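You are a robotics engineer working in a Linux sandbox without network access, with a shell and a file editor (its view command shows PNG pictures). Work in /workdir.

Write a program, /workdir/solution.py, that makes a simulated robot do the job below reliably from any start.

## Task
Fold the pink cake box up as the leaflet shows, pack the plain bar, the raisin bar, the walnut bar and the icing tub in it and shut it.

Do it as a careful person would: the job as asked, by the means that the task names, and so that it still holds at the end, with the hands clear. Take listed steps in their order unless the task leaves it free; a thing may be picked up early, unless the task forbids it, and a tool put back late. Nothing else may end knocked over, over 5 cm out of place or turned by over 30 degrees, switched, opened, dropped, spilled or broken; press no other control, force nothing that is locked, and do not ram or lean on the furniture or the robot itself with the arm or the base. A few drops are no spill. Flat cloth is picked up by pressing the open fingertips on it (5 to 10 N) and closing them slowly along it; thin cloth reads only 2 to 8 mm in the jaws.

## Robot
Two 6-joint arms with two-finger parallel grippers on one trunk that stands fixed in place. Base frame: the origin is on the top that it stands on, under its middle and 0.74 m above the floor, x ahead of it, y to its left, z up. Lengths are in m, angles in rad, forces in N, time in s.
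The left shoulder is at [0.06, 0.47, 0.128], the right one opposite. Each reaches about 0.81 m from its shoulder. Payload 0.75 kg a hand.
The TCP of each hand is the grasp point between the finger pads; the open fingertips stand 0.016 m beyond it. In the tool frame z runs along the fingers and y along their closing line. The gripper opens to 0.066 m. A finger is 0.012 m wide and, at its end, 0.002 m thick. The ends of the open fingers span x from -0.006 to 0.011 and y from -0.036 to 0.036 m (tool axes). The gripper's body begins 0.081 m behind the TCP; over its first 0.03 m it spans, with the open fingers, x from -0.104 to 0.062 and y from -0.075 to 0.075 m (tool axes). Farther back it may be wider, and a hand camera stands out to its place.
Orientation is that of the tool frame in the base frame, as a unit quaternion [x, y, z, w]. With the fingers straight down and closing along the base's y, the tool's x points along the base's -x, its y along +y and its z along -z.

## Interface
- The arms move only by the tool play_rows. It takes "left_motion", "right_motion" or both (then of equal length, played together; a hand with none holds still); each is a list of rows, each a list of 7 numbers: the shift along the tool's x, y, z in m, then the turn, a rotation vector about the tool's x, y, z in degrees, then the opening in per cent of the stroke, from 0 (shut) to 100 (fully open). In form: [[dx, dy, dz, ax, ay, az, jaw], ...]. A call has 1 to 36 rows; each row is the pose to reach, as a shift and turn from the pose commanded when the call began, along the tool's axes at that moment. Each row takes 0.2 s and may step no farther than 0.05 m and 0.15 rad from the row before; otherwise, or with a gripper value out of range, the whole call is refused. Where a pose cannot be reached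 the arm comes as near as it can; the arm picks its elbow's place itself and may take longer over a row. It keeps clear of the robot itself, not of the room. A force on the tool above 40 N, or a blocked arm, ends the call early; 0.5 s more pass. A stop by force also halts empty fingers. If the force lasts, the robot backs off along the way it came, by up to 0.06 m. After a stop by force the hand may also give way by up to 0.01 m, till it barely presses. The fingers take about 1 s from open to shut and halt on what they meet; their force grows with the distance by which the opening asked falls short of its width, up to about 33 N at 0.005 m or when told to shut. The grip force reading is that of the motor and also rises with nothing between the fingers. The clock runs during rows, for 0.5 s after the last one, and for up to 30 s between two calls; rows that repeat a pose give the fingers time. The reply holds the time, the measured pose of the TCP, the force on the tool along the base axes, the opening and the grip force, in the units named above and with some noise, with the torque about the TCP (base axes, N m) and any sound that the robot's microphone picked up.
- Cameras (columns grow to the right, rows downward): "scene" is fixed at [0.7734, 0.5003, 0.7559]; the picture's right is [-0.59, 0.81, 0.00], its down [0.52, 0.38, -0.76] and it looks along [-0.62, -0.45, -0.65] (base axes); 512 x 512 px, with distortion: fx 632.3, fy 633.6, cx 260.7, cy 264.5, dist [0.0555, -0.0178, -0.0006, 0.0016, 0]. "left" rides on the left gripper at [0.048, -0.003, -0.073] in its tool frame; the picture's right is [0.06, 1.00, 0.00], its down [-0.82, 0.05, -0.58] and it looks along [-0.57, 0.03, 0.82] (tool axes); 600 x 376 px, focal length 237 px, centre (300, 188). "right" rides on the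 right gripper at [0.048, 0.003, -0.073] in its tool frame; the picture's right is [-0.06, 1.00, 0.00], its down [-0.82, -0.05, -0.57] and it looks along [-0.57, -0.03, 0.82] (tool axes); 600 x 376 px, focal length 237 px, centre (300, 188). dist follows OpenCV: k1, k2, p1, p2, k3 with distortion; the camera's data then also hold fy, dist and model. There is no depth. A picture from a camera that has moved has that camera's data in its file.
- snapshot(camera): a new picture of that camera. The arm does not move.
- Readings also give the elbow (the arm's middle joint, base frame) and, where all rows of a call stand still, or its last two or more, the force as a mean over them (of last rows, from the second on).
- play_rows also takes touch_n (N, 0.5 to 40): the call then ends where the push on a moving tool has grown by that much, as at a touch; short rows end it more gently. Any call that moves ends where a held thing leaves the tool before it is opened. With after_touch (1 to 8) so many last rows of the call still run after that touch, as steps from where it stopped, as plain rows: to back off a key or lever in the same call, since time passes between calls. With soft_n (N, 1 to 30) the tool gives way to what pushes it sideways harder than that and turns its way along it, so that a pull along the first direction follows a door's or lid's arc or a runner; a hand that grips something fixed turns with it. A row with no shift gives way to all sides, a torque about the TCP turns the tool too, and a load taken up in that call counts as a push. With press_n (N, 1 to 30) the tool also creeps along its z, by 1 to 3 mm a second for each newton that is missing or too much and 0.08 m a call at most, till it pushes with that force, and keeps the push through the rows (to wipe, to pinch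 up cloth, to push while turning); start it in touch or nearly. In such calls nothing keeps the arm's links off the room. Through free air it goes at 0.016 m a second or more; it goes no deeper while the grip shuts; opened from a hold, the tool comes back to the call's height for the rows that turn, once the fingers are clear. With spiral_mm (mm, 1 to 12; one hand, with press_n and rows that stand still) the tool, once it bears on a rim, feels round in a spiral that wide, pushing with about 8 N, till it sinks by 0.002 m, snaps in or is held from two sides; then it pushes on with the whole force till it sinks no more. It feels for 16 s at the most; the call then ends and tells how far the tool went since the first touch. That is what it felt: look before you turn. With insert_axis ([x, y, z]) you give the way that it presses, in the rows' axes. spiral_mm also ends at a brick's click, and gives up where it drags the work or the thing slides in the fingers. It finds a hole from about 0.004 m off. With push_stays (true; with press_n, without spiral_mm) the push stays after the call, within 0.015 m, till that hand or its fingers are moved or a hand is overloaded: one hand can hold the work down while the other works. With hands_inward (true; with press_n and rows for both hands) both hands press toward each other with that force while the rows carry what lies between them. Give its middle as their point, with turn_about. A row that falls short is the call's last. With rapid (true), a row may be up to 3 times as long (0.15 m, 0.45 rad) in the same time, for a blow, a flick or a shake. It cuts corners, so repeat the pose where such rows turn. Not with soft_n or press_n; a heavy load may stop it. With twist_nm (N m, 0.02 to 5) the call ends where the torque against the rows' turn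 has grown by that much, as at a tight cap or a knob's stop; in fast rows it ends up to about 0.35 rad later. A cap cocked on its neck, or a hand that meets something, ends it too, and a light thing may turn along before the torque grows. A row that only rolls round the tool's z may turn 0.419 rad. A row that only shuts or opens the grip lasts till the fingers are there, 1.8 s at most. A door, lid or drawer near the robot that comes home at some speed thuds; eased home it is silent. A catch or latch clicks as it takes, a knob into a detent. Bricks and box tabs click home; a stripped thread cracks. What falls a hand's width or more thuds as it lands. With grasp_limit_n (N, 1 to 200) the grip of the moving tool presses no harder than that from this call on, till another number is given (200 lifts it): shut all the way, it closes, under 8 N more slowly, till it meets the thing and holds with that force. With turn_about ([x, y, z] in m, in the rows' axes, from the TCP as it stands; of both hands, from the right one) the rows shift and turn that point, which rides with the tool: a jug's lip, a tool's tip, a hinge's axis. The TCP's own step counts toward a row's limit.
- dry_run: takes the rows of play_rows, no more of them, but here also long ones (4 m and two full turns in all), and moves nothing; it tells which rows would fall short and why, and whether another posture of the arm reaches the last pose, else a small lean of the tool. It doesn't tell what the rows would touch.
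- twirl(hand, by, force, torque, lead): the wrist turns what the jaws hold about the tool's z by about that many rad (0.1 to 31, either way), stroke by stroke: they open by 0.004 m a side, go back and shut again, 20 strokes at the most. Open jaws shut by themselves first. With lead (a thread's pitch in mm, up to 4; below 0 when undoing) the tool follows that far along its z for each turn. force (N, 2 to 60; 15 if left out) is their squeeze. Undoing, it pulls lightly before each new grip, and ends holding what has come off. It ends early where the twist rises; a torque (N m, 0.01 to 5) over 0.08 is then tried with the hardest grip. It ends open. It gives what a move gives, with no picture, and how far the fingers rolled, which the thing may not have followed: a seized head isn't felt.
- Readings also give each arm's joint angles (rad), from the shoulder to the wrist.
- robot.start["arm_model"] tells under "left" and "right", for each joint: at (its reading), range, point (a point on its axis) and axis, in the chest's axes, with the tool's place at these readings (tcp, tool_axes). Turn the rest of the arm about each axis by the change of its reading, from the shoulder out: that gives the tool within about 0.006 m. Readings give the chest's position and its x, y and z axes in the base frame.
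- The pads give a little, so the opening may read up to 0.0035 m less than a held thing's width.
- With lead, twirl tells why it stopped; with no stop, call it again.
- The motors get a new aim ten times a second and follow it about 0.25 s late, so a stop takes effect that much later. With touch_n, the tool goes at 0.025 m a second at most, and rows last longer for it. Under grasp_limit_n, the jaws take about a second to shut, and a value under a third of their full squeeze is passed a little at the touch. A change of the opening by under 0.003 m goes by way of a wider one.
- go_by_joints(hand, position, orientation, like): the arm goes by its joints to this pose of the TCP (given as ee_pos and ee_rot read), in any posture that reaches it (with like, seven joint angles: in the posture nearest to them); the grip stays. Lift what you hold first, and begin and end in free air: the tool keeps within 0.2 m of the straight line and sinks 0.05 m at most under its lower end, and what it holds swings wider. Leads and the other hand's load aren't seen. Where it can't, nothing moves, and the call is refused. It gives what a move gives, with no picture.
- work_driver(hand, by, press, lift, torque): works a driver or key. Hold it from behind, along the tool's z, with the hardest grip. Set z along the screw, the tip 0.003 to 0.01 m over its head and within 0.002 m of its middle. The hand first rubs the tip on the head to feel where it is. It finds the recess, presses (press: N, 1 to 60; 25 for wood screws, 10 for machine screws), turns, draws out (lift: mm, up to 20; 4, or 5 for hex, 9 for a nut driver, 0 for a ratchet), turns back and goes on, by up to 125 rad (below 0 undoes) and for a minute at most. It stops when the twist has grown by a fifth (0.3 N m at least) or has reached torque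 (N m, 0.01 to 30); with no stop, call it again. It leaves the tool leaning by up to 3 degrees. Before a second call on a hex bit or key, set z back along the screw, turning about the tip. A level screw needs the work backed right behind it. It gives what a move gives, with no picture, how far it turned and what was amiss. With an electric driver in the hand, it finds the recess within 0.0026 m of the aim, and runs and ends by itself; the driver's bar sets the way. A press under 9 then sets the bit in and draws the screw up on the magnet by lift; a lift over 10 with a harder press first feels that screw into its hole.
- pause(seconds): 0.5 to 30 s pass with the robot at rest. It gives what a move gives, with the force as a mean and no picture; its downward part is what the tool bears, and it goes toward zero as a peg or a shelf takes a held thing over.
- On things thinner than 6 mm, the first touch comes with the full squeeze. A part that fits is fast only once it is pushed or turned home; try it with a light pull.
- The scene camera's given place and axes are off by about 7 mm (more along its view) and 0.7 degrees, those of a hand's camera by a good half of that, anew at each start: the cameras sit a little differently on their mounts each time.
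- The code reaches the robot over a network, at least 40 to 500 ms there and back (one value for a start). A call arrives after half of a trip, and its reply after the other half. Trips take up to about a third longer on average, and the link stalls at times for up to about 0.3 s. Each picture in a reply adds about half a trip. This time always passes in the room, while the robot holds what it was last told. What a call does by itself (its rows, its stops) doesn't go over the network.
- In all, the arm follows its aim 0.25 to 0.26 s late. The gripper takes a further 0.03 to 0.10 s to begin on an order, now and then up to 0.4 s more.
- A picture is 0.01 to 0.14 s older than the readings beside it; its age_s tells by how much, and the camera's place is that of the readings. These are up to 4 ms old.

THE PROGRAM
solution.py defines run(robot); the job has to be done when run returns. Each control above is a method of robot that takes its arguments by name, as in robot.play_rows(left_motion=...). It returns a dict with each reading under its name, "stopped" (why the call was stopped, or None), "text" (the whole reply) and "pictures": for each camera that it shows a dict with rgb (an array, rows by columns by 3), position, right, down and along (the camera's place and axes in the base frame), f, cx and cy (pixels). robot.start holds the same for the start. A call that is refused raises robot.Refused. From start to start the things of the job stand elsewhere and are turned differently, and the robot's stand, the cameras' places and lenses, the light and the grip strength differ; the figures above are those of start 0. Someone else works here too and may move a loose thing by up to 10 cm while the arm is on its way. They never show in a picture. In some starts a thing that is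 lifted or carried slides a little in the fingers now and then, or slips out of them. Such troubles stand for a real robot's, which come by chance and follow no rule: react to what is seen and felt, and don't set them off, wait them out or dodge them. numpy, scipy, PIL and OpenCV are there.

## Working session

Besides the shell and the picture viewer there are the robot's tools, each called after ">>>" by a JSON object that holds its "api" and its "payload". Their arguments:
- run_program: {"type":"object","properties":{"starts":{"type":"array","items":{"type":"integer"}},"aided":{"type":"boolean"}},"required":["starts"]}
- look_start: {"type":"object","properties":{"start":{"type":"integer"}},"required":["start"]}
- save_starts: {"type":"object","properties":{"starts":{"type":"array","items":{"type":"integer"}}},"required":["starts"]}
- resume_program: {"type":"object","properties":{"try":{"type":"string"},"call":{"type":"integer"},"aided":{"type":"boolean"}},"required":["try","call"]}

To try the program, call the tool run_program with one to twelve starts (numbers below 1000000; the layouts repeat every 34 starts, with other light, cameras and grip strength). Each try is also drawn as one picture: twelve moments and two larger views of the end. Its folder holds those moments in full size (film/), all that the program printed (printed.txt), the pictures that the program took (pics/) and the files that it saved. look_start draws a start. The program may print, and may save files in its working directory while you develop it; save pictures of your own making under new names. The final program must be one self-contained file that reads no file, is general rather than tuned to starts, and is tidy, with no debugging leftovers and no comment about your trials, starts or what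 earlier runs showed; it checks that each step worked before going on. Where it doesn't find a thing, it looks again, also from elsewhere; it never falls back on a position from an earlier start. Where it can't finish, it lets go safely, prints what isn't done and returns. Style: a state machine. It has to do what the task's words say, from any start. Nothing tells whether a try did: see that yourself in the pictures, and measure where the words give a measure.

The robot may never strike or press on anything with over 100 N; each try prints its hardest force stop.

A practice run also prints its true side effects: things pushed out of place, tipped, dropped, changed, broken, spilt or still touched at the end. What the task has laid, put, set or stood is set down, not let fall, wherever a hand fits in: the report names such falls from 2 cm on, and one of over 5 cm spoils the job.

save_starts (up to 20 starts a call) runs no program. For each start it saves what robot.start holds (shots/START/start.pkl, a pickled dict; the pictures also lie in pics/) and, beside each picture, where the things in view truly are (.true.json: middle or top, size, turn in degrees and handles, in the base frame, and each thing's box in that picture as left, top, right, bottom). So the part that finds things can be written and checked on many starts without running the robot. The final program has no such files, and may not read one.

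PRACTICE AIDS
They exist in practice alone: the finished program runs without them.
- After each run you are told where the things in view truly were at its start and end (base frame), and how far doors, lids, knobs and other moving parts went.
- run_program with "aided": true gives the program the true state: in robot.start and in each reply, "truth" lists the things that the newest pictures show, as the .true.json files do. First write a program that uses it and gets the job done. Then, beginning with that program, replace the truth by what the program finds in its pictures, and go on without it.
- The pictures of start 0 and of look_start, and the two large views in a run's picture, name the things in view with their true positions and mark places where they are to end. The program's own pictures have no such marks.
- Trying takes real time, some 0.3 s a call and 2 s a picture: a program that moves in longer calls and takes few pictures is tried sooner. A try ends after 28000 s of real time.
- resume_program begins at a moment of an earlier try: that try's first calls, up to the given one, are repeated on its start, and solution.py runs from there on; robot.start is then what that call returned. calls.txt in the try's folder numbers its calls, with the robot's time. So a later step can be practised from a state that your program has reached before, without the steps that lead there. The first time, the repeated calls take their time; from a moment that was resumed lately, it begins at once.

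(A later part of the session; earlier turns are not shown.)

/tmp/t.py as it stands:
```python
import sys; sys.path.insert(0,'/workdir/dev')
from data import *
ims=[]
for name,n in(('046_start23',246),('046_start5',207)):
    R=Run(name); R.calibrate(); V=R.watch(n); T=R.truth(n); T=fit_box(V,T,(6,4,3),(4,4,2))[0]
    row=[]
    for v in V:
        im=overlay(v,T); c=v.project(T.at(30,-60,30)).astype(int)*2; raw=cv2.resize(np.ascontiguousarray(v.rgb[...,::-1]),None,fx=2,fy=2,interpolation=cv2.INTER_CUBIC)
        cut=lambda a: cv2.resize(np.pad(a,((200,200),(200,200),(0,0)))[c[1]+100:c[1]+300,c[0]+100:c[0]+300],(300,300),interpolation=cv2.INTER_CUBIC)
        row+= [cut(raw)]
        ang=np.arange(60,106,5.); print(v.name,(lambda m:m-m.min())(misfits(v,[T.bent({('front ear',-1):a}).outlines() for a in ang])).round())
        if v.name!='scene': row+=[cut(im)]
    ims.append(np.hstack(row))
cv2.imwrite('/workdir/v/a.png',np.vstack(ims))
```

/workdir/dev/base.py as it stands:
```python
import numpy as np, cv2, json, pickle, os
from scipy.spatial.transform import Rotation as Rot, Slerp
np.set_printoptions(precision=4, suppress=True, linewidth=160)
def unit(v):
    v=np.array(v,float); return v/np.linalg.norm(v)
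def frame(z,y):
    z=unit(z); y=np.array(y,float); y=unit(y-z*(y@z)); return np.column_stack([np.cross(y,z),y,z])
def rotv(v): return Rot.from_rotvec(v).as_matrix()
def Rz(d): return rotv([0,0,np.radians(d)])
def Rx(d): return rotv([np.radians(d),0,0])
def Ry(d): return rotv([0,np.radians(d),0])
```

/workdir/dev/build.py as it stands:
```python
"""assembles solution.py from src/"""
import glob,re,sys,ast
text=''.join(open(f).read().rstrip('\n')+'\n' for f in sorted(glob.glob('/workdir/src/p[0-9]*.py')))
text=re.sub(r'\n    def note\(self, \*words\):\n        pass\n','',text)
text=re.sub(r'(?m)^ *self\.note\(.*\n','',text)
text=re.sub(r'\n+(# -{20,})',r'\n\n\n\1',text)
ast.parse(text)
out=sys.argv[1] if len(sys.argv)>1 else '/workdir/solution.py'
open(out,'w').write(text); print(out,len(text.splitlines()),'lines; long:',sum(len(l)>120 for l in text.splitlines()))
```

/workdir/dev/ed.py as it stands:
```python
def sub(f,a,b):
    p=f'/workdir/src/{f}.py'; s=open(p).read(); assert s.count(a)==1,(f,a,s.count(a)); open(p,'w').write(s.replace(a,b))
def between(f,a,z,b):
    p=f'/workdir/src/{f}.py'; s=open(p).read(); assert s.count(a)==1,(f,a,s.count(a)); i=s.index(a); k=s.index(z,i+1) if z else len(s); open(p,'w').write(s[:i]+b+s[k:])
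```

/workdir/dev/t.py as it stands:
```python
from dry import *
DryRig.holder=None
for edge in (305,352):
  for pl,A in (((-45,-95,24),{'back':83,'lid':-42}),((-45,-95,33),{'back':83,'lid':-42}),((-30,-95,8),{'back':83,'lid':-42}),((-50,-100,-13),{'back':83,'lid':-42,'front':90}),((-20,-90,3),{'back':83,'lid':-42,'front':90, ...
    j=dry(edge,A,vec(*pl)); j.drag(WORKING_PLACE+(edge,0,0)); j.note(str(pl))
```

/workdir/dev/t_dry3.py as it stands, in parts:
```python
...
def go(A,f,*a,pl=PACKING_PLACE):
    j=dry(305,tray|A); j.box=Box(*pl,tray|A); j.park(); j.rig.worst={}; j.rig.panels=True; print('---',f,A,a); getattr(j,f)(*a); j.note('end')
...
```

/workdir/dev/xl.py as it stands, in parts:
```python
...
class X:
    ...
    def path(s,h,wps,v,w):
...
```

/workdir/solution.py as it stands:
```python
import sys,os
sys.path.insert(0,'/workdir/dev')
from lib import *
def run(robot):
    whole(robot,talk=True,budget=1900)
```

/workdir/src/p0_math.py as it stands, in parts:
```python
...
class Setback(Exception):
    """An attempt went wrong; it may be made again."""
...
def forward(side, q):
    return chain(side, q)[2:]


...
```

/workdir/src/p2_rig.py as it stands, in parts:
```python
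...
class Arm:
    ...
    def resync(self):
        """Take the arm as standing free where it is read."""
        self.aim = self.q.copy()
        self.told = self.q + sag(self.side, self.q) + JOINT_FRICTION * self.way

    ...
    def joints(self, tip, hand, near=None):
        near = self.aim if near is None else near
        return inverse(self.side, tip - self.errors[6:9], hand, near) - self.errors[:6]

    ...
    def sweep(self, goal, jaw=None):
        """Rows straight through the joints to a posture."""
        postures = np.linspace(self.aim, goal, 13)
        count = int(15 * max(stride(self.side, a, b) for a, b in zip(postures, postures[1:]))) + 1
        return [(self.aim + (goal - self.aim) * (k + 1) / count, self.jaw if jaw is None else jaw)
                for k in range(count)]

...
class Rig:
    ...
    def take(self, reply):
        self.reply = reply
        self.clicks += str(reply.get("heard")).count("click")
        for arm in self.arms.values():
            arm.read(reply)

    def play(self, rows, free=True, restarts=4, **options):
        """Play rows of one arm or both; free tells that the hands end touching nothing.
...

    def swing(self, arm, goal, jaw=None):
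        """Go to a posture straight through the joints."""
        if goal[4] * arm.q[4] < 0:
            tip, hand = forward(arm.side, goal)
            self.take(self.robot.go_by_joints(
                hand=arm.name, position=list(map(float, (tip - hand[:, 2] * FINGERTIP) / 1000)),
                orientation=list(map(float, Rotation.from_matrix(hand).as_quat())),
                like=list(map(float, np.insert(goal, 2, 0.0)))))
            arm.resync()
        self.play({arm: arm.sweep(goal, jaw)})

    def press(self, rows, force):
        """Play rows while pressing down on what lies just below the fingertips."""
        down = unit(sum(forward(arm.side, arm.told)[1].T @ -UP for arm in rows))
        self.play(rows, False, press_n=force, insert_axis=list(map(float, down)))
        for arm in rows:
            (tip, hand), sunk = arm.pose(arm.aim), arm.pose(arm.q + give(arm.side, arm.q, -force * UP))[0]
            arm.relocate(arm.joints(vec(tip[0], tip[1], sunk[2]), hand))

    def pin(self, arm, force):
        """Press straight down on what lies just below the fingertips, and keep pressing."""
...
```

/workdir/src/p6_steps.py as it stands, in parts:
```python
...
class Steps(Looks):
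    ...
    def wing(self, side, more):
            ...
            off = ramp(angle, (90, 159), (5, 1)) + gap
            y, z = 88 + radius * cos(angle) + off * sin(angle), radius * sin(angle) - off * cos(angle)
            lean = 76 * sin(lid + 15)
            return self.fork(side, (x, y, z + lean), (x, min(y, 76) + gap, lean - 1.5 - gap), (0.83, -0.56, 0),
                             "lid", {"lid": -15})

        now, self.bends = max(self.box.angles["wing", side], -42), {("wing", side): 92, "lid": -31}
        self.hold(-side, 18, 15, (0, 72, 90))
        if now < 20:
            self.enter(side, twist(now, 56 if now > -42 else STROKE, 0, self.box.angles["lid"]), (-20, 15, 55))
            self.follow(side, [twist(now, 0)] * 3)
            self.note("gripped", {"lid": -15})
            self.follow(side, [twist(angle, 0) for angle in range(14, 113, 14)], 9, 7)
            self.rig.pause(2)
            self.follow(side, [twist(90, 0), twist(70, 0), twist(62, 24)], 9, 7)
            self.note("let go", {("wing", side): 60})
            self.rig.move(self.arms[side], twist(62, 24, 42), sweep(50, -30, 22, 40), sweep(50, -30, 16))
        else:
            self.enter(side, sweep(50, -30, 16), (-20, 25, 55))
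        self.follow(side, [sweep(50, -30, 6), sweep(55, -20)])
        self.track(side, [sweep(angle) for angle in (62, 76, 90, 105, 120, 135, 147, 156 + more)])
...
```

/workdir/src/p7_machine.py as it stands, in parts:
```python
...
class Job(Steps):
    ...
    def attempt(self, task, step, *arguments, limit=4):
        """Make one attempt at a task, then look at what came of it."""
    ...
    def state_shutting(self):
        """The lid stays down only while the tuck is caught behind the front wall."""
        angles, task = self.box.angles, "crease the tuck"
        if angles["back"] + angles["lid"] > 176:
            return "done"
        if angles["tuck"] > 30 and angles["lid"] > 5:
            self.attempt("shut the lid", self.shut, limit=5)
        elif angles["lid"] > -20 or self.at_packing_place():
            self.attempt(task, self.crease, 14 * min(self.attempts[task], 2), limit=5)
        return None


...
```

```bash
cd /workdir; cp -r src /tmp/src_050; cat src/p3_vision.py
```

```text
# ---------------------------------------------------------------- seeing the card

LABELS = {"plain bar": (28, 16, 0.24), "raisin bar": (290, 34, 0.14), "walnut bar": (104, 30, 0.2),
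          "icing tub": (212, 18, 0.18)}  # hue, its spread, least saturation; the cake has the plain label's colour
TUB = "icing tub"
FLAPS = ("front ear", "back ear", "wing")


def sample(image, uv):
    return ndimage.map_coordinates(image, [uv[..., 1], uv[..., 0]], order=1, mode="nearest")


def filled(uv, shape):
    return cv2.fillPoly(np.zeros(shape, np.uint8), [np.round(uv * 16).astype(np.int32)], 1, cv2.LINE_8, 4)


class View:
    """A picture, its camera, and which of its pixels show card or bare table."""

    def __init__(self, picture):
        self.rgb = np.asarray(picture["rgb"])
        self.place = 1000 * vec(*picture["position"])
        self.axes = Rotation.from_matrix(np.column_stack([picture[k] for k in ("right", "down", "along")])).as_matrix()
        self.focal = vec(picture["f"], picture.get("fy") or picture["f"])
        self.centre = vec(picture["cx"], picture["cy"])
        self.lens = picture.get("dist")
        self.arm = self.q = None
        red, green, blue = np.moveaxis(cv2.GaussianBlur(self.rgb.astype(np.float32), (0, 0), 0.7) + 4, 2, 0)
        self.magenta, self.warmth, self.light = np.log(red * blue / green ** 2), np.log(red / blue), red
        self.rosiness = (red + blue) / 2 - green
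        likely = (self.magenta > 0.17) & (red > 110) & (np.abs(self.warmth - 0.25) < 0.3)
        magenta, warmth = (np.median(self.magenta[likely]), np.median(self.warmth[likely])) if likely.sum() > 300 \
            else (0.33, 0.25)
        deeper = self.magenta - magenta  # light that has bounced between pink faces is redder
        card = ((deeper > -0.17) & (np.abs(self.warmth - warmth - 0.65 * np.maximum(deeper, 0) - 0.03) < 0.17)
                & (red > np.where(deeper > -0.08, 48, 70)))
        table = (self.magenta < magenta - 0.39) & (np.abs(self.warmth - warmth + 0.25) < 0.2) & (green > 60)
        blueness = (magenta - warmth) / 4  # half the card's own: in too much light, all colours pale
        card |= (red > 248) & (red > green + 6) & (np.abs(np.log(blue / green) - blueness) < abs(blueness) + 0.025)
        table |= (green > 240) & (green >= red) & (self.rosiness < -5) & (blue > 0.85 * green)
        self.card, self.table = card.astype(np.float32), table.astype(np.float32)
        high, low = np.max([red, green, blue], 0), np.min([red, green, blue], 0)
        glare = (red > 245) & (green < red)
        self.bare = (1 - self.card) * (high > 55) * (low > 0.5 * high) * ~glare  # where the card is surely not
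        self.clear = np.ones_like(self.card)

    def ignore(self, mask):
        self.bare, self.clear = self.bare * (1 - mask), self.clear * (1 - mask)

    def tint(self, name):
        """How much each pixel has the colour of a thing's label."""
        hue, saturation, value = cv2.split(cv2.cvtColor(self.rgb.astype(np.float32) / 255, cv2.COLOR_RGB2HSV))
        middle, spread, pale = LABELS[name]
        return (np.clip((spread - np.abs(wrap(hue - middle))) / 5, 0, 1) * np.clip((saturation - pale) / 0.12, 0, 1)
                * (value > 0.13) * self.clear)

    def ride(self, arm):
        """Take the picture as that of a hand's camera, whose open fingers may hide card."""
        place, axes = camera_mount(arm.side)
        hand = self.axes @ axes.T
        self.arm, self.q = arm, inverse(arm.side, self.place - hand @ place, hand, arm.q)
        self.place, self.axes = arm.camera(self.q)
        for tip, inward in zip(corner_rays(arm, arm.errors) * self.focal + self.centre, (1, -1)):
            wedge = tip + np.array([(5, -6), (10, 20), (-62, 290), (-300, 290), (-300, 45)]) * (inward, 1)
            self.ignore(filled(wedge, self.card.shape))

    def mind_pole(self):
        """The robot's pole may hide card too."""
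        across = unit(np.cross(self.place, UP))
        upright = [across * x + UP * z for x, z in ((55, 0), (55, 90), (32, 90), (32, 400), (-32, 400), (-32, 90),
                                                    (-55, 90), (-55, 0))]
        self.ignore(self.cover([np.array(upright), np.array([rz(k) @ vec(58, 0, 10) for k in range(7)])]))

    def project(self, points):
        local = (points - self.place) @ self.axes
        depth = np.maximum(local[..., 2], 5.0)
        x, y = local[..., 0] / depth, local[..., 1] / depth
        if self.lens is not None:
            k1, k2, p1, p2, k3 = self.lens
            r = np.minimum(x * x + y * y, 1.0)
            gain = 1 + k1 * r + k2 * r ** 2 + k3 * r ** 3
            x, y = x * gain + 2 * p1 * x * y + p2 * (r + 2 * x * x), y * gain + p1 * (r + 2 * y * y) + 2 * p2 * x * y
        return np.stack([x, y], -1) * self.focal + self.centre

    def holds(self, uv):
        rows, columns = self.card.shape
        return (uv[..., 0] > 1) & (uv[..., 0] < columns - 2) & (uv[..., 1] > 1) & (uv[..., 1] < rows - 2)

    def polygon(self, corners):
        """The pixels of a polygon's corners, cut off close before the camera."""
        depth, kept = (corners - self.place) @ self.axes[:, 2] - 10, []
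        if depth.min() > 0:
            return self.project(corners)
        for a, b, da, db in zip(corners, np.roll(corners, -1, 0), depth, np.roll(depth, -1)):
            kept += [a] * int(da > 0) + ([a + (b - a) * da / (da - db)] if da * db < 0 else [])
        return self.project(np.array(kept)) if kept else np.full((3, 2), -9.0)

    def cover(self, polygons):
        """Mask of what some polygons in space cover in the picture."""
        return np.max([filled(self.polygon(corners), self.card.shape) for corners in polygons], 0)

    def on_plane(self, image, xs, ys, height):
        """An image laid out on a level plane: rows along x, columns along y; 0 beyond the picture."""
        grid = np.stack(np.meshgrid(xs, ys, [height], indexing="ij"), -1)[:, :, 0]
        uv = self.project(grid)
        uv[(grid - self.place) @ self.axes[:, 2] < 10] = -9
        return cv2.remap(image, *np.moveaxis(uv.astype(np.float32), 2, 0), cv2.INTER_LINEAR)


def search_place(views, box, reach, swing, cell=4.0):
    """The place within a reach and a swing at which the box's rims lie on card in all views, and their share that does."""
    rims = np.vstack([RIMS[name][2][::2] @ axes.T + shift for name, (axes, shift) in Box(0, 0, 0, box.angles).frames().items()])
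    span, half = int(reach / cell), int(np.hypot(*rims.T[:2]).max() / cell) + 1
    xs, ys = box.place[:2, None] + cell * np.arange(-span - half, span + half + 1)
    levels = np.round(rims[:, 2] / 8).astype(int)
    votes = {level: sum(view.on_plane(view.card - view.bare, xs, ys, 8 * level + HALF_CARD) for view in views)
             for level in set(levels)}
    best = (-np.inf, None)
    for yaw in box.place[2] + np.arange(-swing, swing + 1, 2):
        cells = np.round(rims @ rz(np.radians(yaw)).T / cell + half).astype(int)
        score = sum(votes[level][i:i + 2 * span + 1, j:j + 2 * span + 1] for (i, j, _), level in zip(cells, levels))
        score = cv2.blur(score, (2, 2))
        i, j = np.unravel_index(np.argmax(score), score.shape)
        if score[i, j] > best[0]:
            best = (score[i, j], Box(xs[i + half] - cell / 2, ys[j + half] - cell / 2, yaw, box.angles))
    return best[1], best[0] / len(rims) / len(views)


def misfits(view, shapes, pixels=9000):
    """How badly each of some shapes explains a picture: card where its panels are, and each panel of one shade."""
    moving = [name for name in PANELS if any(np.abs(shape[name] - shapes[0][name]).max() > 0.01 for shape in shapes)]
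    polygons = [{name: view.polygon(shape[name]) for name in moving or PANELS} for shape in shapes]
    corners = np.vstack([uv for own in polygons for uv in own.values()])
    size = view.card.shape[::-1]
    low, high = (np.clip(edge, 0, size).astype(int) for edge in (corners.min(0) - 6, corners.max(0) + 6))
    if (high - low).min() < 4:
        return np.zeros(len(shapes))
    stride = int(np.sqrt(np.prod(high - low) / pixels)) + 1
    window = np.s_[low[1]:high[1]:stride, low[0]:high[0]:stride]
    card, bare, shade = view.card[window], view.bare[window], np.log(view.light[window])
    x, y = ((np.arange(low[k], high[k], stride, dtype=np.float32) - view.centre[k]) / view.focal[k] for k in (0, 1))

    def paint(labels, nearness, name, corners, uv):
        normal = np.cross(corners[1] - corners[0], corners[-1] - corners[0])
        a, b, c = normal @ view.axes / (normal @ (corners[0] - view.place) + 1e-6)
        own = (a * x + c) + b * y[:, None]
        shown = filled((uv - low) / stride, card.shape).view(bool) & (own > nearness)
        labels[shown], nearness[shown] = NUMBERS[name], own[shown]

    still = np.zeros(card.shape, int), np.full(card.shape, -1.0)
    for name in PANELS.keys() - polygons[0].keys():
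        paint(*still, name, shapes[0][name], view.polygon(shapes[0][name]))
    costs, on_card = [], card > 0
    for shape, own in zip(shapes, polygons):
        labels, nearness = (layer.copy() for layer in still)
        for name, uv in own.items():
            paint(labels, nearness, name, shape[name], uv)
        owners, shades = labels[on_card], shade[on_card]
        means = np.bincount(owners, shades) / np.maximum(np.bincount(owners), 1)
        spread = 0.6 * np.minimum(((shades - means[owners]) / 0.3) ** 2, 1)
        costs.append(np.where(owners > 0, spread, 1).sum() + bare[labels > 0].sum())
    return np.array(costs) * stride ** 2


def best_fitting(views, boxes, extra=0.0):
    shapes = [box.outlines() for box in boxes]
    return boxes[np.argmin(sum(misfits(view, shapes) for view in views) + extra)]


def search_angles(views, box, hinges, reach, step, cost=0.3):
    """Try each of some creases at other angles, alone and with the next crease bent back as far; a degree has a cost."""
    for hinge in hinges:
        kind, side = (hinge, None) if isinstance(hinge, str) else hinge
        fold = {("top", side): 0.5, ("inner", side): 0.5}
        moves = {"back": [{"back": 1, "lid": -1}], "lid": [{"lid": 1, "tuck": -1}], "inner": None,
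                 "outer": [{hinge: 1} | {name: -share for name, share in fold.items()}]}.get(kind, [])
        for move in [] if moves is None else [fold] if kind == "top" else [{hinge: 1}] + moves:
            boxes, changes = [], []
            for change in np.arange(-reach, reach + 1, step):
                angles = {name: box.angles[name] + share * change for name, share in move.items()}
                if change == 0 or all(LIMITS[name][0] <= angle <= LIMITS[name][1] for name, angle in angles.items()):
                    boxes.append(box.bent(angles))
                    changes.append(abs(change))
            box = best_fitting(views, boxes, cost * vec(*changes))
    return box


def trace_flaps(views, box, flaps):
    """Turn each of some flaps to where its cut edge shows most sharply; shadows mislead the shades, but not this."""
    slopes = [np.hypot(*np.gradient(np.log(view.light))).clip(0, 0.08) * view.clear for view in views]

    def sharpness(flap, angle):
        rim, (axes, shift) = RIMS[flap][0], box.bent({flap: angle}).frames()[flap]
        points = rim[np.abs(rim[:, 1] - PANELS[flap][1][1]) > 14] @ axes.T + shift
        return sum(sample(slope, view.project(points)).mean() for view, slope in zip(views, slopes))

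    return box.bent({flap: max(box.angles[flap] + np.arange(-16, 33, 2), key=lambda angle: sharpness(flap, angle))
                     for flap in flaps})


def find_table_edge(views):
    """The x at which the table's top ends in front."""
    xs, ys = np.arange(240, 460, 1.0), np.arange(-420, 420, 2.0)
    votes = 0
    for view in views:
        table = view.on_plane(view.table, xs, ys, 0)
        other = view.on_plane(1 - np.maximum(view.table, view.card), xs, ys, 0)
        inside, beyond = (ndimage.uniform_filter1d(a, 16, 0) for a in (table, other))
        votes = votes + (inside[:-16] * beyond[16:]).sum(1)
    return float(xs[np.argmax(votes) + 8] - 0.5)


def match_edges(view, box, radius):
    """Pair the box's silhouette with the card's edges in a picture: points, panels, gradients and misses in px."""
    frames, outlines = box.frames(), box.outlines()
    points = np.vstack([RIMS[name][0] @ axes.T + shift for name, (axes, shift) in frames.items()])
    ways = np.vstack([RIMS[name][1] @ axes.T for name, (axes, _) in frames.items()])
    owners = np.concatenate([[NUMBERS[name]] * len(RIMS[name][0]) for name in frames])
    faces = np.array([axes[:, 2] for axes, _ in frames.values()])[owners - 1]
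    uv = view.project(points)
    slope = np.stack([view.project(points + e * 0.1) - uv for e in np.eye(3)], -1) * 10
    normal = unit(np.einsum("nij,nj->ni", slope, ways)) @ np.array([[0, 1], [-1, 0]])
    cover = view.cover(outlines.values()).astype(np.float32)
    sides = [np.max([sample(cover, uv + s * d * normal) for d in (2.5, 5)], 0) > 0.3 for s in (1, -1)]
    normal[sides[0]] *= -1
    gradient = np.einsum("ni,nij->nj", normal, slope)
    keep = (sides[0] != sides[1]) & view.holds(uv) & ((points - view.place) @ view.axes[:, 2] > 25)
    points, owners, normal, gradient, uv, faces = (a[keep] for a in (points, owners, normal, gradient, uv, faces))
    uv = uv + normal * HALF_CARD * np.abs((gradient * faces).sum(1))[:, None]

    offsets = np.arange(-radius - 3, radius + 3.1, 0.5)
    line = uv[:, None] + offsets[:, None] * normal[:, None]
    card, bare, inside = (np.cumsum(np.pad(a, ((0, 0), (1, 0))), 1) / 6 for a in (
        sample(view.card, line), sample(view.table, line), view.holds(line).astype(float)))
    score = (2 * card[:, 6:-6] - card[:, :-12] - card[:, 12:]) * (inside[:, 12:] - inside[:, :-12] > 1.99)
    offsets, each = offsets[5:-6] + 0.25, np.arange(len(uv))
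    best = np.argmax(score + 0.3 * (bare[:, 12:] - bare[:, 6:-6]) - 0.3 * np.abs(offsets) / radius, 1)
    miss = offsets[best]
    profile = sample(view.rosiness, uv[:, None] + (miss[:, None] + np.arange(-3, 3.1, 0.5))[..., None] * normal[:, None])
    high, low = profile[:, :2].mean(1)[:, None], profile[:, -2:].mean(1)[:, None]
    miss = miss + 6.5 * (np.clip((profile - low) / np.maximum(high - low, 1), 0, 1).mean(1) - 0.5)
    beyond = uv + (miss + 3)[:, None] * normal
    weight = np.where(sample(view.table, beyond) > 0.5, 1.0, np.where(sample(view.light, beyond) > 75, 0.4, 0.1))
    weight = weight * (score[each, best] > 0.7)
    return points, owners, gradient, miss, weight


def fit_box(views, box, radii, place_sd=(1e-3,) * 3, angle_sd=None, camera_sd=(1.0, 0.004)):
    """Move the box, its creases and the cameras, each within its doubt, till the silhouettes fit the pictures.

    Gives the box, the information matrix (box, creases, cameras) and the number of edge points that agree.
    """
    angle_sd = angle_sd or {}
    box, names = box.bent({}), list(angle_sd)
    first = 3 + len(names)
    prior = 1 / vec(*place_sd, *angle_sd.values(), *([camera_sd[0]] * 3 + [camera_sd[1]] * 3) * len(views)) ** 2
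    total = np.zeros(len(prior))
    for radius in radii:
        frames, blocks = box.frames(), []
        for k, view in enumerate(views):
            points, owners, gradient, miss, weight = match_edges(view, box, radius)
            slopes = np.zeros((len(points), len(prior)))
            slopes[:, :2] = gradient[:, :2]
            slopes[:, 2] = np.radians(np.cross(points - box.at(0, 0, 0), gradient)[:, 2])
            for column, name in enumerate(names, 3):
                (axes, shift), (_, crease, axis, _) = frames[name], PANELS[name]
                moment = np.cross(points - axes @ vec(*crease, 0) - shift, gradient) @ (axes @ vec(*axis, 0))
                slopes[:, column] = np.radians(moment) * np.isin(owners, [NUMBERS[n] for n in CARRIED[name]])
            slopes[:, first + 6 * k:first + 6 * k + 6] = -np.c_[gradient, np.cross(points - view.place, gradient)]
            blocks.append((slopes, miss, weight))
        slopes, miss, weight = (np.concatenate(parts) for parts in zip(*blocks))
        scale, trust = max(radius / 4, 0.7), weight / (1 + (miss / radius) ** 2)
        for _ in range(6):
            information = slopes.T @ (slopes * trust[:, None]) / (2 * scale) ** 2
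            step = np.linalg.solve(information + np.diag(prior), slopes.T @ (trust * miss) / (2 * scale) ** 2 - prior * total)
            trust = weight / (1 + ((miss - slopes @ step) / scale) ** 2) ** 2
        total += step
        box.place += step[:3]
        for name, change in zip(names, step[3:]):
            box.angles[name] += change
        for view, change in zip(views, step[first:].reshape(-1, 6)):
            view.place, view.axes = view.place + change[:3], turn(change[3:]) @ view.axes
    return box, information, float(trust.sum())


def read_box(views, before, expected):
    """The box as some pictures show it after a step that may have done all, part or none of what was expected."""
    changed = [name for name in HINGES if abs(expected.angles[name] - before.angles[name]) > 12]
    guesses = []
    for share in (1, 0.6, 0) if changed else (1,):
        box = expected.bent({name: ramp(share, (0, 1), (before.angles[name], expected.angles[name])) for name in changed})
        box = best_fitting(views, [box, search_place(views, box, 120, 36)[0]])
        box = fit_box(views, box, (8, 6, 4), (4, 4, 2), dict.fromkeys(changed, 4.0), (1e-3, 1e-6))[0]
        guesses += [box, search_angles(views, box, changed, 30, 10, 2.5)]
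    box, free = best_fitting(views, guesses), list(HINGES)
    for flap in (name for name in changed if name[0] in FLAPS):
        box = best_fitting(views, [box.bent({flap: guess.angles[flap]}) for guess in (box, before, expected)])
    for side in SIDES:
        if box.rolled(side):
            box = box.bent(rolled_angles(side))
            box = best_fitting(views, [box, box.bent({("outer", side): 51, ("top", side): 50, ("inner", side): 45})])
        if box.rolled(side):
            free = [name for name in free if name not in rolled_angles(side)]
    box = fit_box(views, box, (6, 4), (3, 3, 1.5), dict.fromkeys(free, 3.0))[0]
    box = search_angles(views, search_angles(views, box, free, 42, 7, 2.5), free, 6, 1.5, 1.5)
    box = fit_box(views, box, (4, 3, 3), (2, 2, 1), dict.fromkeys(free, 1.5))[0]
    box = trace_flaps(views, box, [name for name in free if name[0] in FLAPS and box.angles[name] > 45])
    return box.bent({name: float(np.clip(box.angles[name], *LIMITS[name])) for name in free})


ERROR_SD = vec(0.012, 0.012, 0.012, 0.06, 0.05, 0.06, 5, 5, 5, 3, 3, 3, 0.005, 0.005, 0.005)
FINGER_CORNERS = np.array([[7.0, -33.3, 0], [7.0, 33.3, 0]])


def corner_rays(arm, errors):
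    """Where the far corners of the open fingertips lie before the hand's camera, at unit depth."""
    place, axes = camera_mount(arm.side)
    local = (FINGER_CORNERS - place - errors[9:12]) @ turn(errors[12:15]) @ axes
    return local[:, :2] / local[:, 2:]


def find_fingertips(arm, views):
    """The same corners as the pictures show them: the fingers are what stays dark in all of them."""
    light = np.percentile([view.light for view in views], 85, axis=0)
    rays = []
    for ray, inward in zip(corner_rays(arm, np.zeros(15)), (1, -1)):
        offsets = np.stack(np.meshgrid(*[np.arange(-28, 28, 0.25)] * 2), -1)
        uv = ray * views[0].focal + views[0].centre + offsets
        patch = sample(light, uv)
        dark = uv[patch < 0.45 * np.percentile(patch, 2) + 0.55 * np.percentile(patch, 90)]
        if not 0.03 < len(dark) / patch.size < 0.7:
            return None
        rays.append((dark[np.argmax(dark @ vec(0.55 * inward, -0.84))] - views[0].centre) / views[0].focal)
    return np.array(rays)


def calibrate(rig, box, sightings, fingertips):
    """The arms' errors and the blank's place that best explain where the hand cameras were seen to be.

    A sighting is (arm, joints, camera place and axes in the box frame, root of their information matrix).
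    Gives the blank and how far each sighting stays off, in standard deviations.
    """
    def misfit(x):
        errors, there = {RIGHT: x[3:18] * ERROR_SD, LEFT: x[18:] * ERROR_SD}, Box(*(box.place + x[:3]))
        parts = [x[:3] / 50, x[3:]]
        for arm, q, place, axes, root in sightings:
            own_place, own_axes = arm.camera(q, errors[arm.side])
            miss = root @ np.r_[there.axes.T @ (own_place - there.at(0, 0, 0)) - place,
                                turn_of(there.axes.T @ own_axes @ axes.T)]
            parts.append(miss / (1 + (miss @ miss) / 20) ** 0.35)
        for arm, rays in fingertips.items():
            miss = (corner_rays(arm, errors[arm.side]) - rays).ravel() / 0.005
            parts.append(miss / (1 + (miss @ miss) / 20) ** 0.35)
        return np.concatenate(parts)

    start = np.r_[np.zeros(3), rig.arms[RIGHT].errors / ERROR_SD, rig.arms[LEFT].errors / ERROR_SD]
    result = least_squares(misfit, start, method="lm", xtol=1e-4, ftol=1e-4)
    rig.arms[RIGHT].errors, rig.arms[LEFT].errors = result.x[3:18] * ERROR_SD, result.x[18:] * ERROR_SD
    return Box(*(box.place + result.x[:3])), np.linalg.norm(result.fun[33:][:6 * len(sightings)].reshape(-1, 6), axis=1)


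def sight(view, box, doubt):
    """Where a hand's camera was, seen from the flat blank; None if too little of the blank shows."""
    radii = [r for r in (50, 50, 35, 35, 25, 18, 12, 8, 6, 4, 3, 3) if r <= 50 * doubt]
    _, information, support = fit_box([view], box, radii, camera_sd=(20 * doubt, 0.08 * doubt))
    if support < 40:
        return None
    into_box = np.kron(np.eye(2), box.axes.T)
    spread = np.linalg.inv(information[3:, 3:] + np.diag([1e-4] * 3 + [10.0] * 3))
    spread = into_box @ spread @ into_box.T + np.diag([0.6 ** 2] * 3 + [0.002 ** 2] * 3)
    return (view.arm, view.q, box.axes.T @ (view.place - box.at(0, 0, 0)), box.axes.T @ view.axes,
            np.linalg.inv(np.linalg.cholesky(spread)))



# ---------------------------------------------------------------- seeing the things to pack

Thing = namedtuple("Thing", "place heading score")  # place: the middle of its underside


def match_thing(views, name, guess, reach, swing, cell, step):
    """The place near a guess at which a thing's top, with nothing like it around, fits the pictures best."""
    span, half = int(reach / cell), int(50 / cell)
    xs, ys = guess.place[:2, None] + cell * np.arange(-span - half, span + half + 1)
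    tints = {label: np.max([view.on_plane(view.tint(label), xs, ys, guess.place[2] + 20) for view in views], 0)
             for label in LABELS}
    own, cake = tints.pop(name), tints.pop("plain bar", None)
    cake, foreign = own if cake is None else cake, sum(tints.values())
    grid = cell * np.stack(np.meshgrid(*[np.arange(-half, half + 1)] * 2, indexing="ij"), -1)
    best = guess._replace(score=-np.inf)
    for heading in [guess.heading] if name == TUB else guess.heading + np.arange(-swing, swing + step / 2, step):
        along, across = np.abs(grid @ vec(cos(heading), sin(heading))), np.abs(grid @ vec(-sin(heading), cos(heading)))
        beyond = np.hypot(along, across) - 21 if name == TUB else np.maximum(along - 37, across - 19.5)
        top, fringe = np.clip(0.5 - beyond / cell, 0, 1), np.clip(np.minimum(beyond, 6 - beyond) / cell + 0.5, 0, 1)
        label = top * (along < 22)
        rim = np.clip(np.minimum(-beyond, 6 + beyond) / cell + 0.5, 0, 1)
        food = own if name == TUB else np.maximum(own, cake)
        score = sum(cv2.matchTemplate(image, (weight * mask / mask.sum()).astype(np.float32), cv2.TM_CCORR)
                    for image, mask, weight in ((own - foreign, label, 0.6), (food - foreign, rim, 0.4), (food, fringe, -0.3)))
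        i, j = np.unravel_index(np.argmax(score), score.shape)
        if score[i, j] > best.score:
            best = Thing(vec(xs[i + half], ys[j + half], guess.place[2]), wrap(heading + 90, 180) - 90, float(score[i, j]))
    return best


def find_thing(views, name, near, reach, height):
    """A thing that lies at a height within a reach of a point; None if it does not show."""
    thing = match_thing(views, name, Thing(vec(*near[:2], height), -90, 0), reach, 90, 3.0, 10)
    thing = match_thing(views, name, thing, 12, 9, 1.0, 1.5)
    return thing if thing.score > 0.33 else None
```

```bash
cd /workdir; cat dev/t_dry3.py; cat dev/t_end.py; grep -h "go_by_joints" runs/050_start1059/calls.txt | head
```

```text
from dry import *
tray={'back':86,'front':88,('wing',1):92,('wing',-1):92}|rolled_angles(1)|rolled_angles(-1)
def go(A,f,*a,pl=PACKING_PLACE):
    j=dry(305,tray|A); j.box=Box(*pl,tray|A); j.park(); j.rig.worst={}; j.rig.panels=True; print('---',f,A,a); getattr(j,f)(*a); j.note('end')
go({'lid':-32},'crease',0)
go({'lid':57,'tuck':-6,'back':91},'crease',14)
go({'lid':45,'tuck':26,'back':91},'crease',28)
go({'lid':16,'tuck':47},'shut')
go({'lid':45,'tuck':35,'back':91},'shut')
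import sys; sys.path.insert(0,'/workdir/dev')
from data import *
for d in sorted(glob.glob(f'/workdir/runs/{sys.argv[1]}_*')):
    R=Run(os.path.basename(d)); n=R.snaps[-1]; T=R.truth(n); tt=R.L[n][6]
    A=T.angles
    its=' '.join(f"{k[:3]}{T.own(1000*vec(*tt[k]['centre'])).round().astype(int).tolist()}" for k in SLOTS)
    print(R.name[-4:],' '.join(f'{sn(k)}={A[k]:.0f}' for k in A if abs(A[k]-90)>4.5),'| sum %.0f'%(A['back']+A['lid']),its)
63 164.0 s go_by_joints
86 233.8 s go_by_joints
512 1241.6 s go_by_joints
530 1293.7 s go_by_joints
```

```bash
cd /workdir/dev; export OMP_NUM_THREADS=1 OPENBLAS_NUM_THREADS=1; cat > /tmp/e1.py <<'EOF'
import sys; sys.path.insert(0,'/workdir/dev')
from ed import *
between('p2_rig','    def swing(self, arm, goal, jaw=None):','    def press(self','''    def swing(self, arm, goal, jaw=None):
        """Go to a posture straight through the joints."""
        if goal[4] * arm.q[4] < 0:
            self.flip(arm, goal)
        self.play({arm: arm.sweep(goal, jaw)})

    def flip(self, arm, goal):
        """Let the robot find its way to a posture with the wrist bent over or, if it finds none, to one above it."""
        tip, hand = forward(arm.side, goal)
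        for rise in (0, 10, 25, 45):
            with suppress(self.robot.Refused):
                self.take(self.robot.go_by_joints(
                    hand=arm.name, position=list(map(float, (tip + rise * UP - hand[:, 2] * FINGERTIP) / 1000)),
                    orientation=list(map(float, Rotation.from_matrix(hand).as_quat())),
                    like=list(map(float, np.insert(goal, 2, 0.0)))))
                arm.resync()
                return
        raise Setback(f"the {arm.name} wrist finds no way over")

''')
sub('p6_steps','        if now < 20:\n','        if now < 36:\n')
sub('p6_steps','for angle in range(14, 113, 14)], 9, 7)','for angle in range(14, 113, 14) if angle > now], 9, 7)')
sub('p7_machine','''angles["tuck"] > 30 and angles["lid"] > 5:''','''angles["tuck"] > 30 and angles["lid"] > 0:''')
sub('p7_machine','''            self.attempt(task, self.crease, 14 * min(self.attempts[task], 2), limit=5)''','''            more = 14 * min(self.attempts[task], 2) if angles["lid"] > 10 else 0
            self.attempt(task, self.crease, more, limit=5)''')
EOF
python /tmp/e1.py; python build.py /tmp/sol.py; awk 'length>120{print FILENAME":"FNR": "$0}' ../src/*.py; cat >> t_dry3.py <<'EOF'
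go({'lid':0,'tuck':55},'shut')
go({'lid':-4,'tuck':40},'shut')
go({'lid':-31,('wing',1):35},'wing',1,0)
go({'lid':-31,('wing',-1):35},'wing',-1,0)
EOF
python t_dry3.py 2>&1 | tail -50 | cut -c1-220
```

```text
/tmp/sol.py 1709 lines; long: 15
../src/p2_rig.py:83:         return q if q[4] * wrist > 0 else self.joints(tip, hand, q * vec(1, 1, 1, 1, -1, 1) + vec(0, 0, 0, np.pi, 0, np.pi))
../src/p2_rig.py:183:         harmless = ("left the tool" in stopped and not self.laden) or (pinned and self.holder[0].name + " hand" in stopped)
../src/p3_vision.py:112:     """The place within a reach and a swing at which the box's rims lie on card in all views, and their share that does."""
../src/p3_vision.py:113:     rims = np.vstack([RIMS[name][2][::2] @ axes.T + shift for name, (axes, shift) in Box(0, 0, 0, box.angles).frames().items()])
../src/p3_vision.py:172:     """Try each of some creases at other angles, alone and with the next crease bent back as far; a degree has a cost."""
../src/p3_vision.py:240:     profile = sample(view.rosiness, uv[:, None] + (miss[:, None] + np.arange(-3, 3.1, 0.5))[..., None] * normal[:, None])
../src/p3_vision.py:276:             step = np.linalg.solve(information + np.diag(prior), slopes.T @ (trust * miss) / (2 * scale) ** 2 - prior * total)
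../src/p3_vision.py:292:         box = expected.bent({name: ramp(share, (0, 1), (before.angles[name], expected.angles[name])) for name in changed})
../src/p3_vision.py:400:                     for image, mask, weight in ((own - foreign, label, 0.6), (food - foreign, rim, 0.4), (food, fringe, -0.3)))
../src/p3_vision.py:403:             best = Thing(vec(xs[i + half], ys[j + half], guess.place[2]), wrap(heading + 90, 180) - 90, float(score[i, j]))
../src/p4_moves.py:133:                 self.rig.move(arm, (tip, hand, min(arm.width + 14, STROKE)), (None,), (back,), step=8, grasp_limit_n=200)
../src/p5_sight.py:87:         view.ignore(view.cover([np.array([(self.edge + x, y, 0) for x, y in ((0, -300), (500, -300), (500, 800), (0, 800))])]))
../src/p6_steps.py:100:             aside = self.mirrored(RIGHT, (sin(wall + lid), 0, cos(wall + lid))) * np.clip(self.box.angles["wing", RIGHT] / 3, -8, 8)
../src/p6_steps.py:142:             x = 62.5 + gap - 56.5 * sin(angle) + overlap * (0.52 + heading / 50) + 35 * cos(min(self.box.angles[wall], 91))
../src/p6_steps.py:368:         self.follow(RIGHT, [grip(*angles) for angles in np.linspace(rolled, (27, 46), 4)[1:]] + [grip(27, 46, 40)], 12, 6)
rolled  l.rail/pole=-2@7 l.f-/back=0@8 l.f+/back=1@8 l.f+/lid=6@8 l.f-/lid=1@8
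end  l.f+/back=1@12 l.f+/lid=5@12 l.f-/back=0@12 l.f-/lid=1@12 l.rail/pole=10@12
--- crease {'lid': 57, 'tuck': -6, 'back': 91} (14,)
gripped  r.sing=2@2
half  
rolled  l.rail/pole=-2@7 l.f+/back=2@8 l.f-/back=1@8 l.f+/lid=10@8 l.f-/lid=6@8
end  l.f+/back=2@12 l.f+/lid=10@12 l.f-/back=1@12 l.f-/lid=5@12 l.rail/pole=10@12
--- crease {'lid': 45, 'tuck': 26, 'back': 91} (28,)
gripped  r.sing=0@2
half  
rolled  l.rail/pole=-2@7 l.f+/back=2@8 l.f-/back=1@8 l.f+/lid=10@8 l.f-/lid=6@8
end  l.f+/back=2@12 l.f+/lid=10@12 l.f-/back=1@12 l.f-/lid=5@12 l.rail/pole=10@12
--- shut {'lid': 16, 'tuck': 47} ()
lowered  l.rail/pole=-2@3 l.f-/back=0@4 l.f+/back=1@4 l.f+/lid=6@4 l.f-/lid=1@4 r.f+/lid=10@6 r.f-/tuck=10@6 r.cam/tuck=1@9 r.rail/tuck=1@10
entering  r.cam/tuck=1@17 r.rail/tuck=11@17
in  
down  
squared  
end  r.f+/lid=0@27 r.f+/tuck=0@27 r.f-/front=0@27 r.f-/tuck=1@27 l.f+/back=2@28 l.f+/lid=8@28 l.f-/back=2@28 l.f-/lid=3@28 l.rail/pole=10@28
--- shut {'lid': 45, 'tuck': 35, 'back': 91} ()
lowered  l.rail/pole=-2@3 l.f+/back=2@4 l.f-/back=1@4 l.f+/lid=10@4 l.f-/lid=5@4 r.f+/lid=10@6 r.f-/tuck=10@6
entering  r.cam/tuck=0@15 r.rail/tuck=5@17
in  
down  
squared  
end  r.f+/lid=0@27 r.f+/tuck=0@27 r.f-/front=1@27 r.f-/tuck=1@27 l.f+/back=4@28 l.f-/back=4@28 l.f-/lid=8@28 l.rail/pole=10@28
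--- shut {'lid': 0, 'tuck': 55} ()
lowered  l.rail/pole=-2@3 l.f-/back=0@4 l.cam/wing+=8@4 l.f+/back=1@4 l.cam/lid=1@4 l.f-/lid=1@4 l.f-/wing+=6@4 l.f+/lid=6@4 r.rail/pole=10@6 r.d405/pole=-19@5 r.mount/pole=2@6 r.f+/tuck=6@5 hands.f+=21@7 r.f+/lid=10@6 r
entering  r.cam/tuck=1@16
in  
down  
squared  
end  r.f+/lid=0@27 r.f+/tuck=0@27 r.f-/front=0@27 r.f-/tuck=1@27 l.f+/back=2@28 l.f+/lid=8@28 l.f-/back=2@28 l.f-/lid=3@28 l.rail/pole=10@28
--- shut {'lid': -4, 'tuck': 40} ()
lowered  l.rail/pole=-2@3 l.f-/back=0@4 l.cam/lid=1@4 l.cam/wing+=7@4 l.f+/back=1@4 l.f-/lid=1@4 l.f-/wing+=5@4 l.f+/lid=6@4 r.rail/pole=3@6 r.d405/pole=-20@5 r.mount/pole=-19@6 r.motor/pole=1@6 r.f+/tuck=0@5 r.rail/tuck
entering  r.cam/tuck=1@16 r.rail/tuck=8@17
in  
down  
squared  
end  r.f+/lid=0@27 r.f+/tuck=0@27 r.f-/front=0@27 r.f-/tuck=1@27 l.f+/back=2@28 l.f+/lid=8@28 l.f-/back=2@28 l.f-/lid=3@28 l.rail/pole=10@28
--- wing {'lid': -31, ('wing', 1): 35} (1, 0)
gripped  
let go  l.rail/tuck=9@7
pinched  l.f-/wing+=10@9 l.rail/tuck=8@18
end  
--- wing {'lid': -31, ('wing', -1): 35} (-1, 0)
gripped  
let go  r.rail/tuck=9@7
pinched  r.f+/wing-=10@9 r.rail/tuck=8@18
end  
```

```bash
cd /workdir; grep -h -A1 "== crease the tuck" runs/048_*/out.txt runs/050_*/out.txt | grep -o -E "tuck [0-9] t=|box\[[^]]*\]| lid=[-0-9/]*| tuck=[-0-9/]*" | paste -sd' ' | sed 's/tuck \([0-9]\) t=/\n#\1/g'; cd dev; export OMP_NUM_THREADS=1; head -4 t_dry3.py > /tmp/t.py; cat >> /tmp/t.py <<'EOF'
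for l in (5,8,10,13): go({'lid':l,'tuck':48},'shut')
EOF
cp /tmp/t.py t_tmp.py; python t_tmp.py | grep -E "^---|lowered" | cut -c1-330
```

```text
#1 box[249.   4.  -4.]  lid=15  tuck=46 
#1 box[241.   3.   0.]  lid=16  tuck=47 
#1 box[251.   4.  -3.]  lid=14  tuck=49 
#1 box[240.   7.  -1.]  lid=18  tuck=47 
#1 box[238.   1.  -3.]  lid=16  tuck=46 
#1 box[254.  -4.  -5.]  lid=11  tuck=49 
#1 box[234.   4.  -3.]  lid=16  tuck=48 
#2 box[226.   0.  -7.]  lid=45  tuck=24 
#3 box[227.  -2.  -8.]  lid=46  tuck=28 
#4 box[228.  -4.  -8.]  lid=46  tuck=30 
#1 box[244.   0.  -2.]  lid=17  tuck=47 
#1 box[242.   2.  -7.]  lid=16  tuck=47 
#1 box[237.   2.  -1.]  lid=17  tuck=47 
#1 box[234.   5.  -1.]  lid=15  tuck=47 
#1 box[239.   2.   0.]  lid=15  tuck=47 
#1 box[240.  -1.  -1.]  lid=9  tuck=51 
#1 box[245.  -9.  -4.]  lid=15  tuck=47 
#1 box[243.  -2.  -2.]  lid=16  tuck=46 
#1 box[237.   0.  -1.]  lid=14  tuck=46 
#1 box[230.   6.  -1.]  lid=16  tuck=46 
#1 box[241.   3.   2.] 
#2 box[255.   3.  -1.]  lid=6  tuck=56 
#1 box[237.   0.  -2.]  lid=13  tuck=49 
#1 box[245.   1.  -2.]  lid=10  tuck=50 
#1 box[235.   6.  -3.]  lid=16  tuck=47 
#1 box[239.   0.  -3.]  lid=14  tuck=48 
#1 box[229.  -1.  -3.] 
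#2 box[237.   1.  -4.]  lid=6  tuck=55 
#3 box[242.  -1.  -6.]  lid=6  tuck=55 
#1 box[239.   4.  -1.]  lid=17  tuck=46
--- shut {'lid': 5, 'tuck': 48} ()
lowered  l.rail/pole=-2@3 l.f-/back=0@4 l.f+/back=1@4 l.f+/lid=6@4 l.f-/lid=1@4 l.cam/lid=2@4 l.f-/wing+=8@4 r.d405/pole=-19@5 r.f+/tuck=6@5 hands.f+=25@7 r.f+/lid=10@6 r.f-/tuck=10@6 r.cam/tuck=1@9 r.rail/tuck=0@9 r.rail/lid=6@9 r.motor/tuck=8@9
--- shut {'lid': 8, 'tuck': 48} ()
lowered  l.rail/pole=-2@3 l.f-/back=0@4 l.f+/back=1@4 l.f+/lid=6@4 l.f-/lid=1@4 l.f-/wing+=10@4 l.cam/lid=5@4 r.d405/pole=-13@5 r.f+/tuck=4@5 r.f+/lid=10@6 r.f-/tuck=10@6 r.cam/tuck=1@9 r.rail/tuck=1@9 r.rail/lid=6@9 r.motor/tuck=12@10
--- shut {'lid': 10, 'tuck': 48} ()
lowered  l.rail/pole=-2@3 l.f-/back=0@4 l.f+/back=1@4 l.f+/lid=6@4 l.f-/lid=1@4 l.f-/wing+=11@4 l.cam/lid=8@4 r.d405/pole=-6@5 r.f+/tuck=7@5 r.f+/lid=10@6 r.f-/tuck=10@6 r.cam/tuck=1@9 r.rail/lid=8@9 r.rail/tuck=0@10
--- shut {'lid': 13, 'tuck': 48} ()
lowered  l.rail/pole=-2@3 l.f-/back=0@4 l.f+/back=1@4 l.f+/lid=6@4 l.f-/lid=1@4 l.cam/lid=12@4 r.d405/pole=5@5 r.f+/tuck=11@5 r.f+/lid=10@6 r.f-/tuck=10@6 r.cam/tuck=0@9 r.rail/lid=10@10 r.rail/tuck=1@9
```

```bash
cd /workdir/dev; export OMP_NUM_THREADS=1; sed -n 1,80p dry.py; grep -n -i "pole" model.py | head
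```

```text
"""kinematic dry runs with clearances"""
from lib import *
from scipy.spatial import cKDTree,ConvexHull
import model
def cloud(arm,q,jaw):
    ax,pl,tip,H=chain(arm.side,q); G={n:P@H.T+tip for n,P in model.gsurf(round(jaw/3)*3).items()}
    u=unit(pl[3]-pl[2]); F=np.column_stack([u,ax[4],np.cross(u,ax[4])]); G['fore']=FORE@F.T+pl[2]
    return G
FORE=model.surf(model.boxp((0,315),(-28,28),(-22,22)),12)
FLAT={n:model.surf(np.vstack([P-UP+s*.9*UP for s in(1,-1)]),3) for n,P in Box(0,0,0).outlines().items()}
def pancloud(box):
    return {sn(n):FLAT[n]@a.T+t for n,(a,t) in box.frames().items()}
class DryRig(Rig):
    held=2
    def __init__(s,job,edge=365):
        st={}
        for n in('left','right'): st.update({n+'_joint angles':[.2,-.45,0,1.75,0,1.7,0],n+'_force':[0,0,0],n+'_width':.066})
        s.arms={k:Arm(k,st) for k in SIDES}; s.job=job; s.edge=edge; s.scene_pose=None; s.reply={'stopped':None}; s.worst={}; s.calls=0; s.panels=True; s.quiet=False
    def note(s,k,v):
        if v<s.worst.get(k,(1e9,))[0]: s.worst[k]=(v,s.calls)
    def play(s,rows,free=True,**o):
        s.calls+=1; n=max(map(len,rows.values()))
        pc={k:cKDTree(v) for k,v in pancloud(s.job.box).items()} if s.panels else {}
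        low={sn(k):P[:,2].max()<3 for k,P in s.job.box.outlines().items()}
        for k in range(n):
            for a,own in rows.items():
                q,jaw=own[min(k,len(own)-1)]; t0,H0=forward(a.side,a.q); t1,H1=forward(a.side,q)
                s.note('step',50-np.linalg.norm(t1-t0)); s.note('dq',60-np.degrees(abs(q-a.q).max()))
                a.q=a.aim=a.told=q; a.jaw=jaw; a.width=jaw or s.held
                m=np.minimum(q-JOINT_RANGE[:,0],JOINT_RANGE[:,1]-q); s.note(f'{a.name[0]}.q{m.argmin()}',np.degrees(m.min())); s.note(a.name[0]+'.sing',abs(np.degrees(q[4])))
            if k%2 and k<n-1: continue
            C={a:cloud(a,a.q,a.jaw) for a in s.arms.values()}; A,B=C.values(); t=cKDTree(np.vstack(list(B.values())))
            for nm,P in A.items(): s.note('hands.'+nm,t.query(P,distance_upper_bound=60)[0].min())
            for a in rows:
                for nm,P in C[a].items():
                    tag=a.name[0]+'.'+nm
                    if nm[0]!='f' or nm=='fore' : s.note(tag+'/table',np.where(P[:,0]>s.edge,np.hypot(P[:,0]-s.edge,np.maximum(P[:,2],0)),P[:,2]).min())
                    s.note(tag+'/pole',(np.hypot(P[:,0],P[:,1])-np.where(P[:,2]<100,50,20)).min())
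                    if nm!='fore':
                        sh=vec(60,470*a.side,128); u=rz(-a.side*a.q[0])@ry(a.q[1])@UP; t_=np.clip((P-sh)@u,0,300)
                        s.note(a.name[0]+'.SELF',min(np.linalg.norm(P-sh-t_[:,None]*u,axis=1).min(),np.hypot(np.hypot(P[:,0]-60,P[:,1]-sh[1]),np.maximum(P[:,2]-128,0)).min())-110)
                    s.note(tag+'/items',np.hypot(np.maximum(150-P[:,1],0),np.maximum(P[:,2]-np.where(P[:,1]>185,31,10),0)).min())
                    if nm[0]!='f' or nm=='fore' or free:
                        for pn,t in pc.items():
                            if (P.min(0)>t.maxes+20).any() or (P.max(0)<t.mins-20).any(): continue
                            if nm[0]=='f' and nm!='fore' and low[pn]: continue
                            s.note(tag+'/'+pn,t.query(P,distance_upper_bound=20)[0].min())
    def settle(s,*a,**k): pass
    def press(s,rows,force): return s.play(rows,False)
    def swing(s,arm,goal,jaw=None): s.play({arm:arm.sweep(goal,jaw)})
    def pin(s,arm,force): pass
    def pause(s,t): pass
    def look(s,arm=None): return None
    def report(s,tag,lim=12):
        print(tag,' '.join(f'{k}={v[0]:.0f}@{v[1]}' for k,v in s.worst.items() if v[0]<(lim if not k.startswith(('hands','step')) else 25 if k[0]=='h' else 3))); s.worst={}
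    def draw(s,name,views=((0,25),(-90,10),(0,90)),sc=1.0):
        b=s.job.box; o=b.at(0,0,0); G=[{n:(P@chain(a.side,a.q)[3].T+chain(a.side,a.q)[2]-o)@b.axes for n,P in model.grip(a.jaw).items()} for a in s.arms.values()]
        A={n:(P-o)@b.axes for n,P in b.outlines().items()}
        im=np.hstack([model.draw(A,G,v,sc=sc,size=400,mid=(-20,0,70)) for v in views])
        if name: cv2.imwrite(f'/workdir/v/{name}.png',im)
        return im
class DrySpy:
    def __init__(s,j): s.j=j; s.n=0
    def tr(s,*a): pass
    def st(s,*a): pass
    def sync(s): pass
    def mark(s,tag=''): s.j.rig.report(tag)
class DryJob(Job):
    qs=False
    def glance(s): pass
    def seek(s,n): return s.thing
    def spot(s,n,t): return t,0
    def note(s,tag,A=None,*more):
        if isinstance(A,dict): s.box=s.box.bent(A)
        s.rig.report(tag+' '+' '.join(a.name[0]+str(np.degrees(a.q[3:]).round().astype(int).tolist()) for a in s.arms.values() if s.qs and a.pose()[0][2]<200))
        if tag in s.show: s.ims.append(s.rig.draw(None))
def dry(edge=352,angles=None,place=WORKING_PLACE,show=()):
    j=DryJob.__new__(DryJob); j.rig=DryRig(j,edge); j.arms=j.rig.arms; j.packed={}; j.rig.holder=None; j.box=Box(*(place+(edge,0,0)),angles); j.edge=edge; j.show=show; j.ims=[]
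    return j
def save(j): cv2.imwrite('/workdir/v/a.png',np.vstack(j.ims))
80:def polegap(G,c,B):
```

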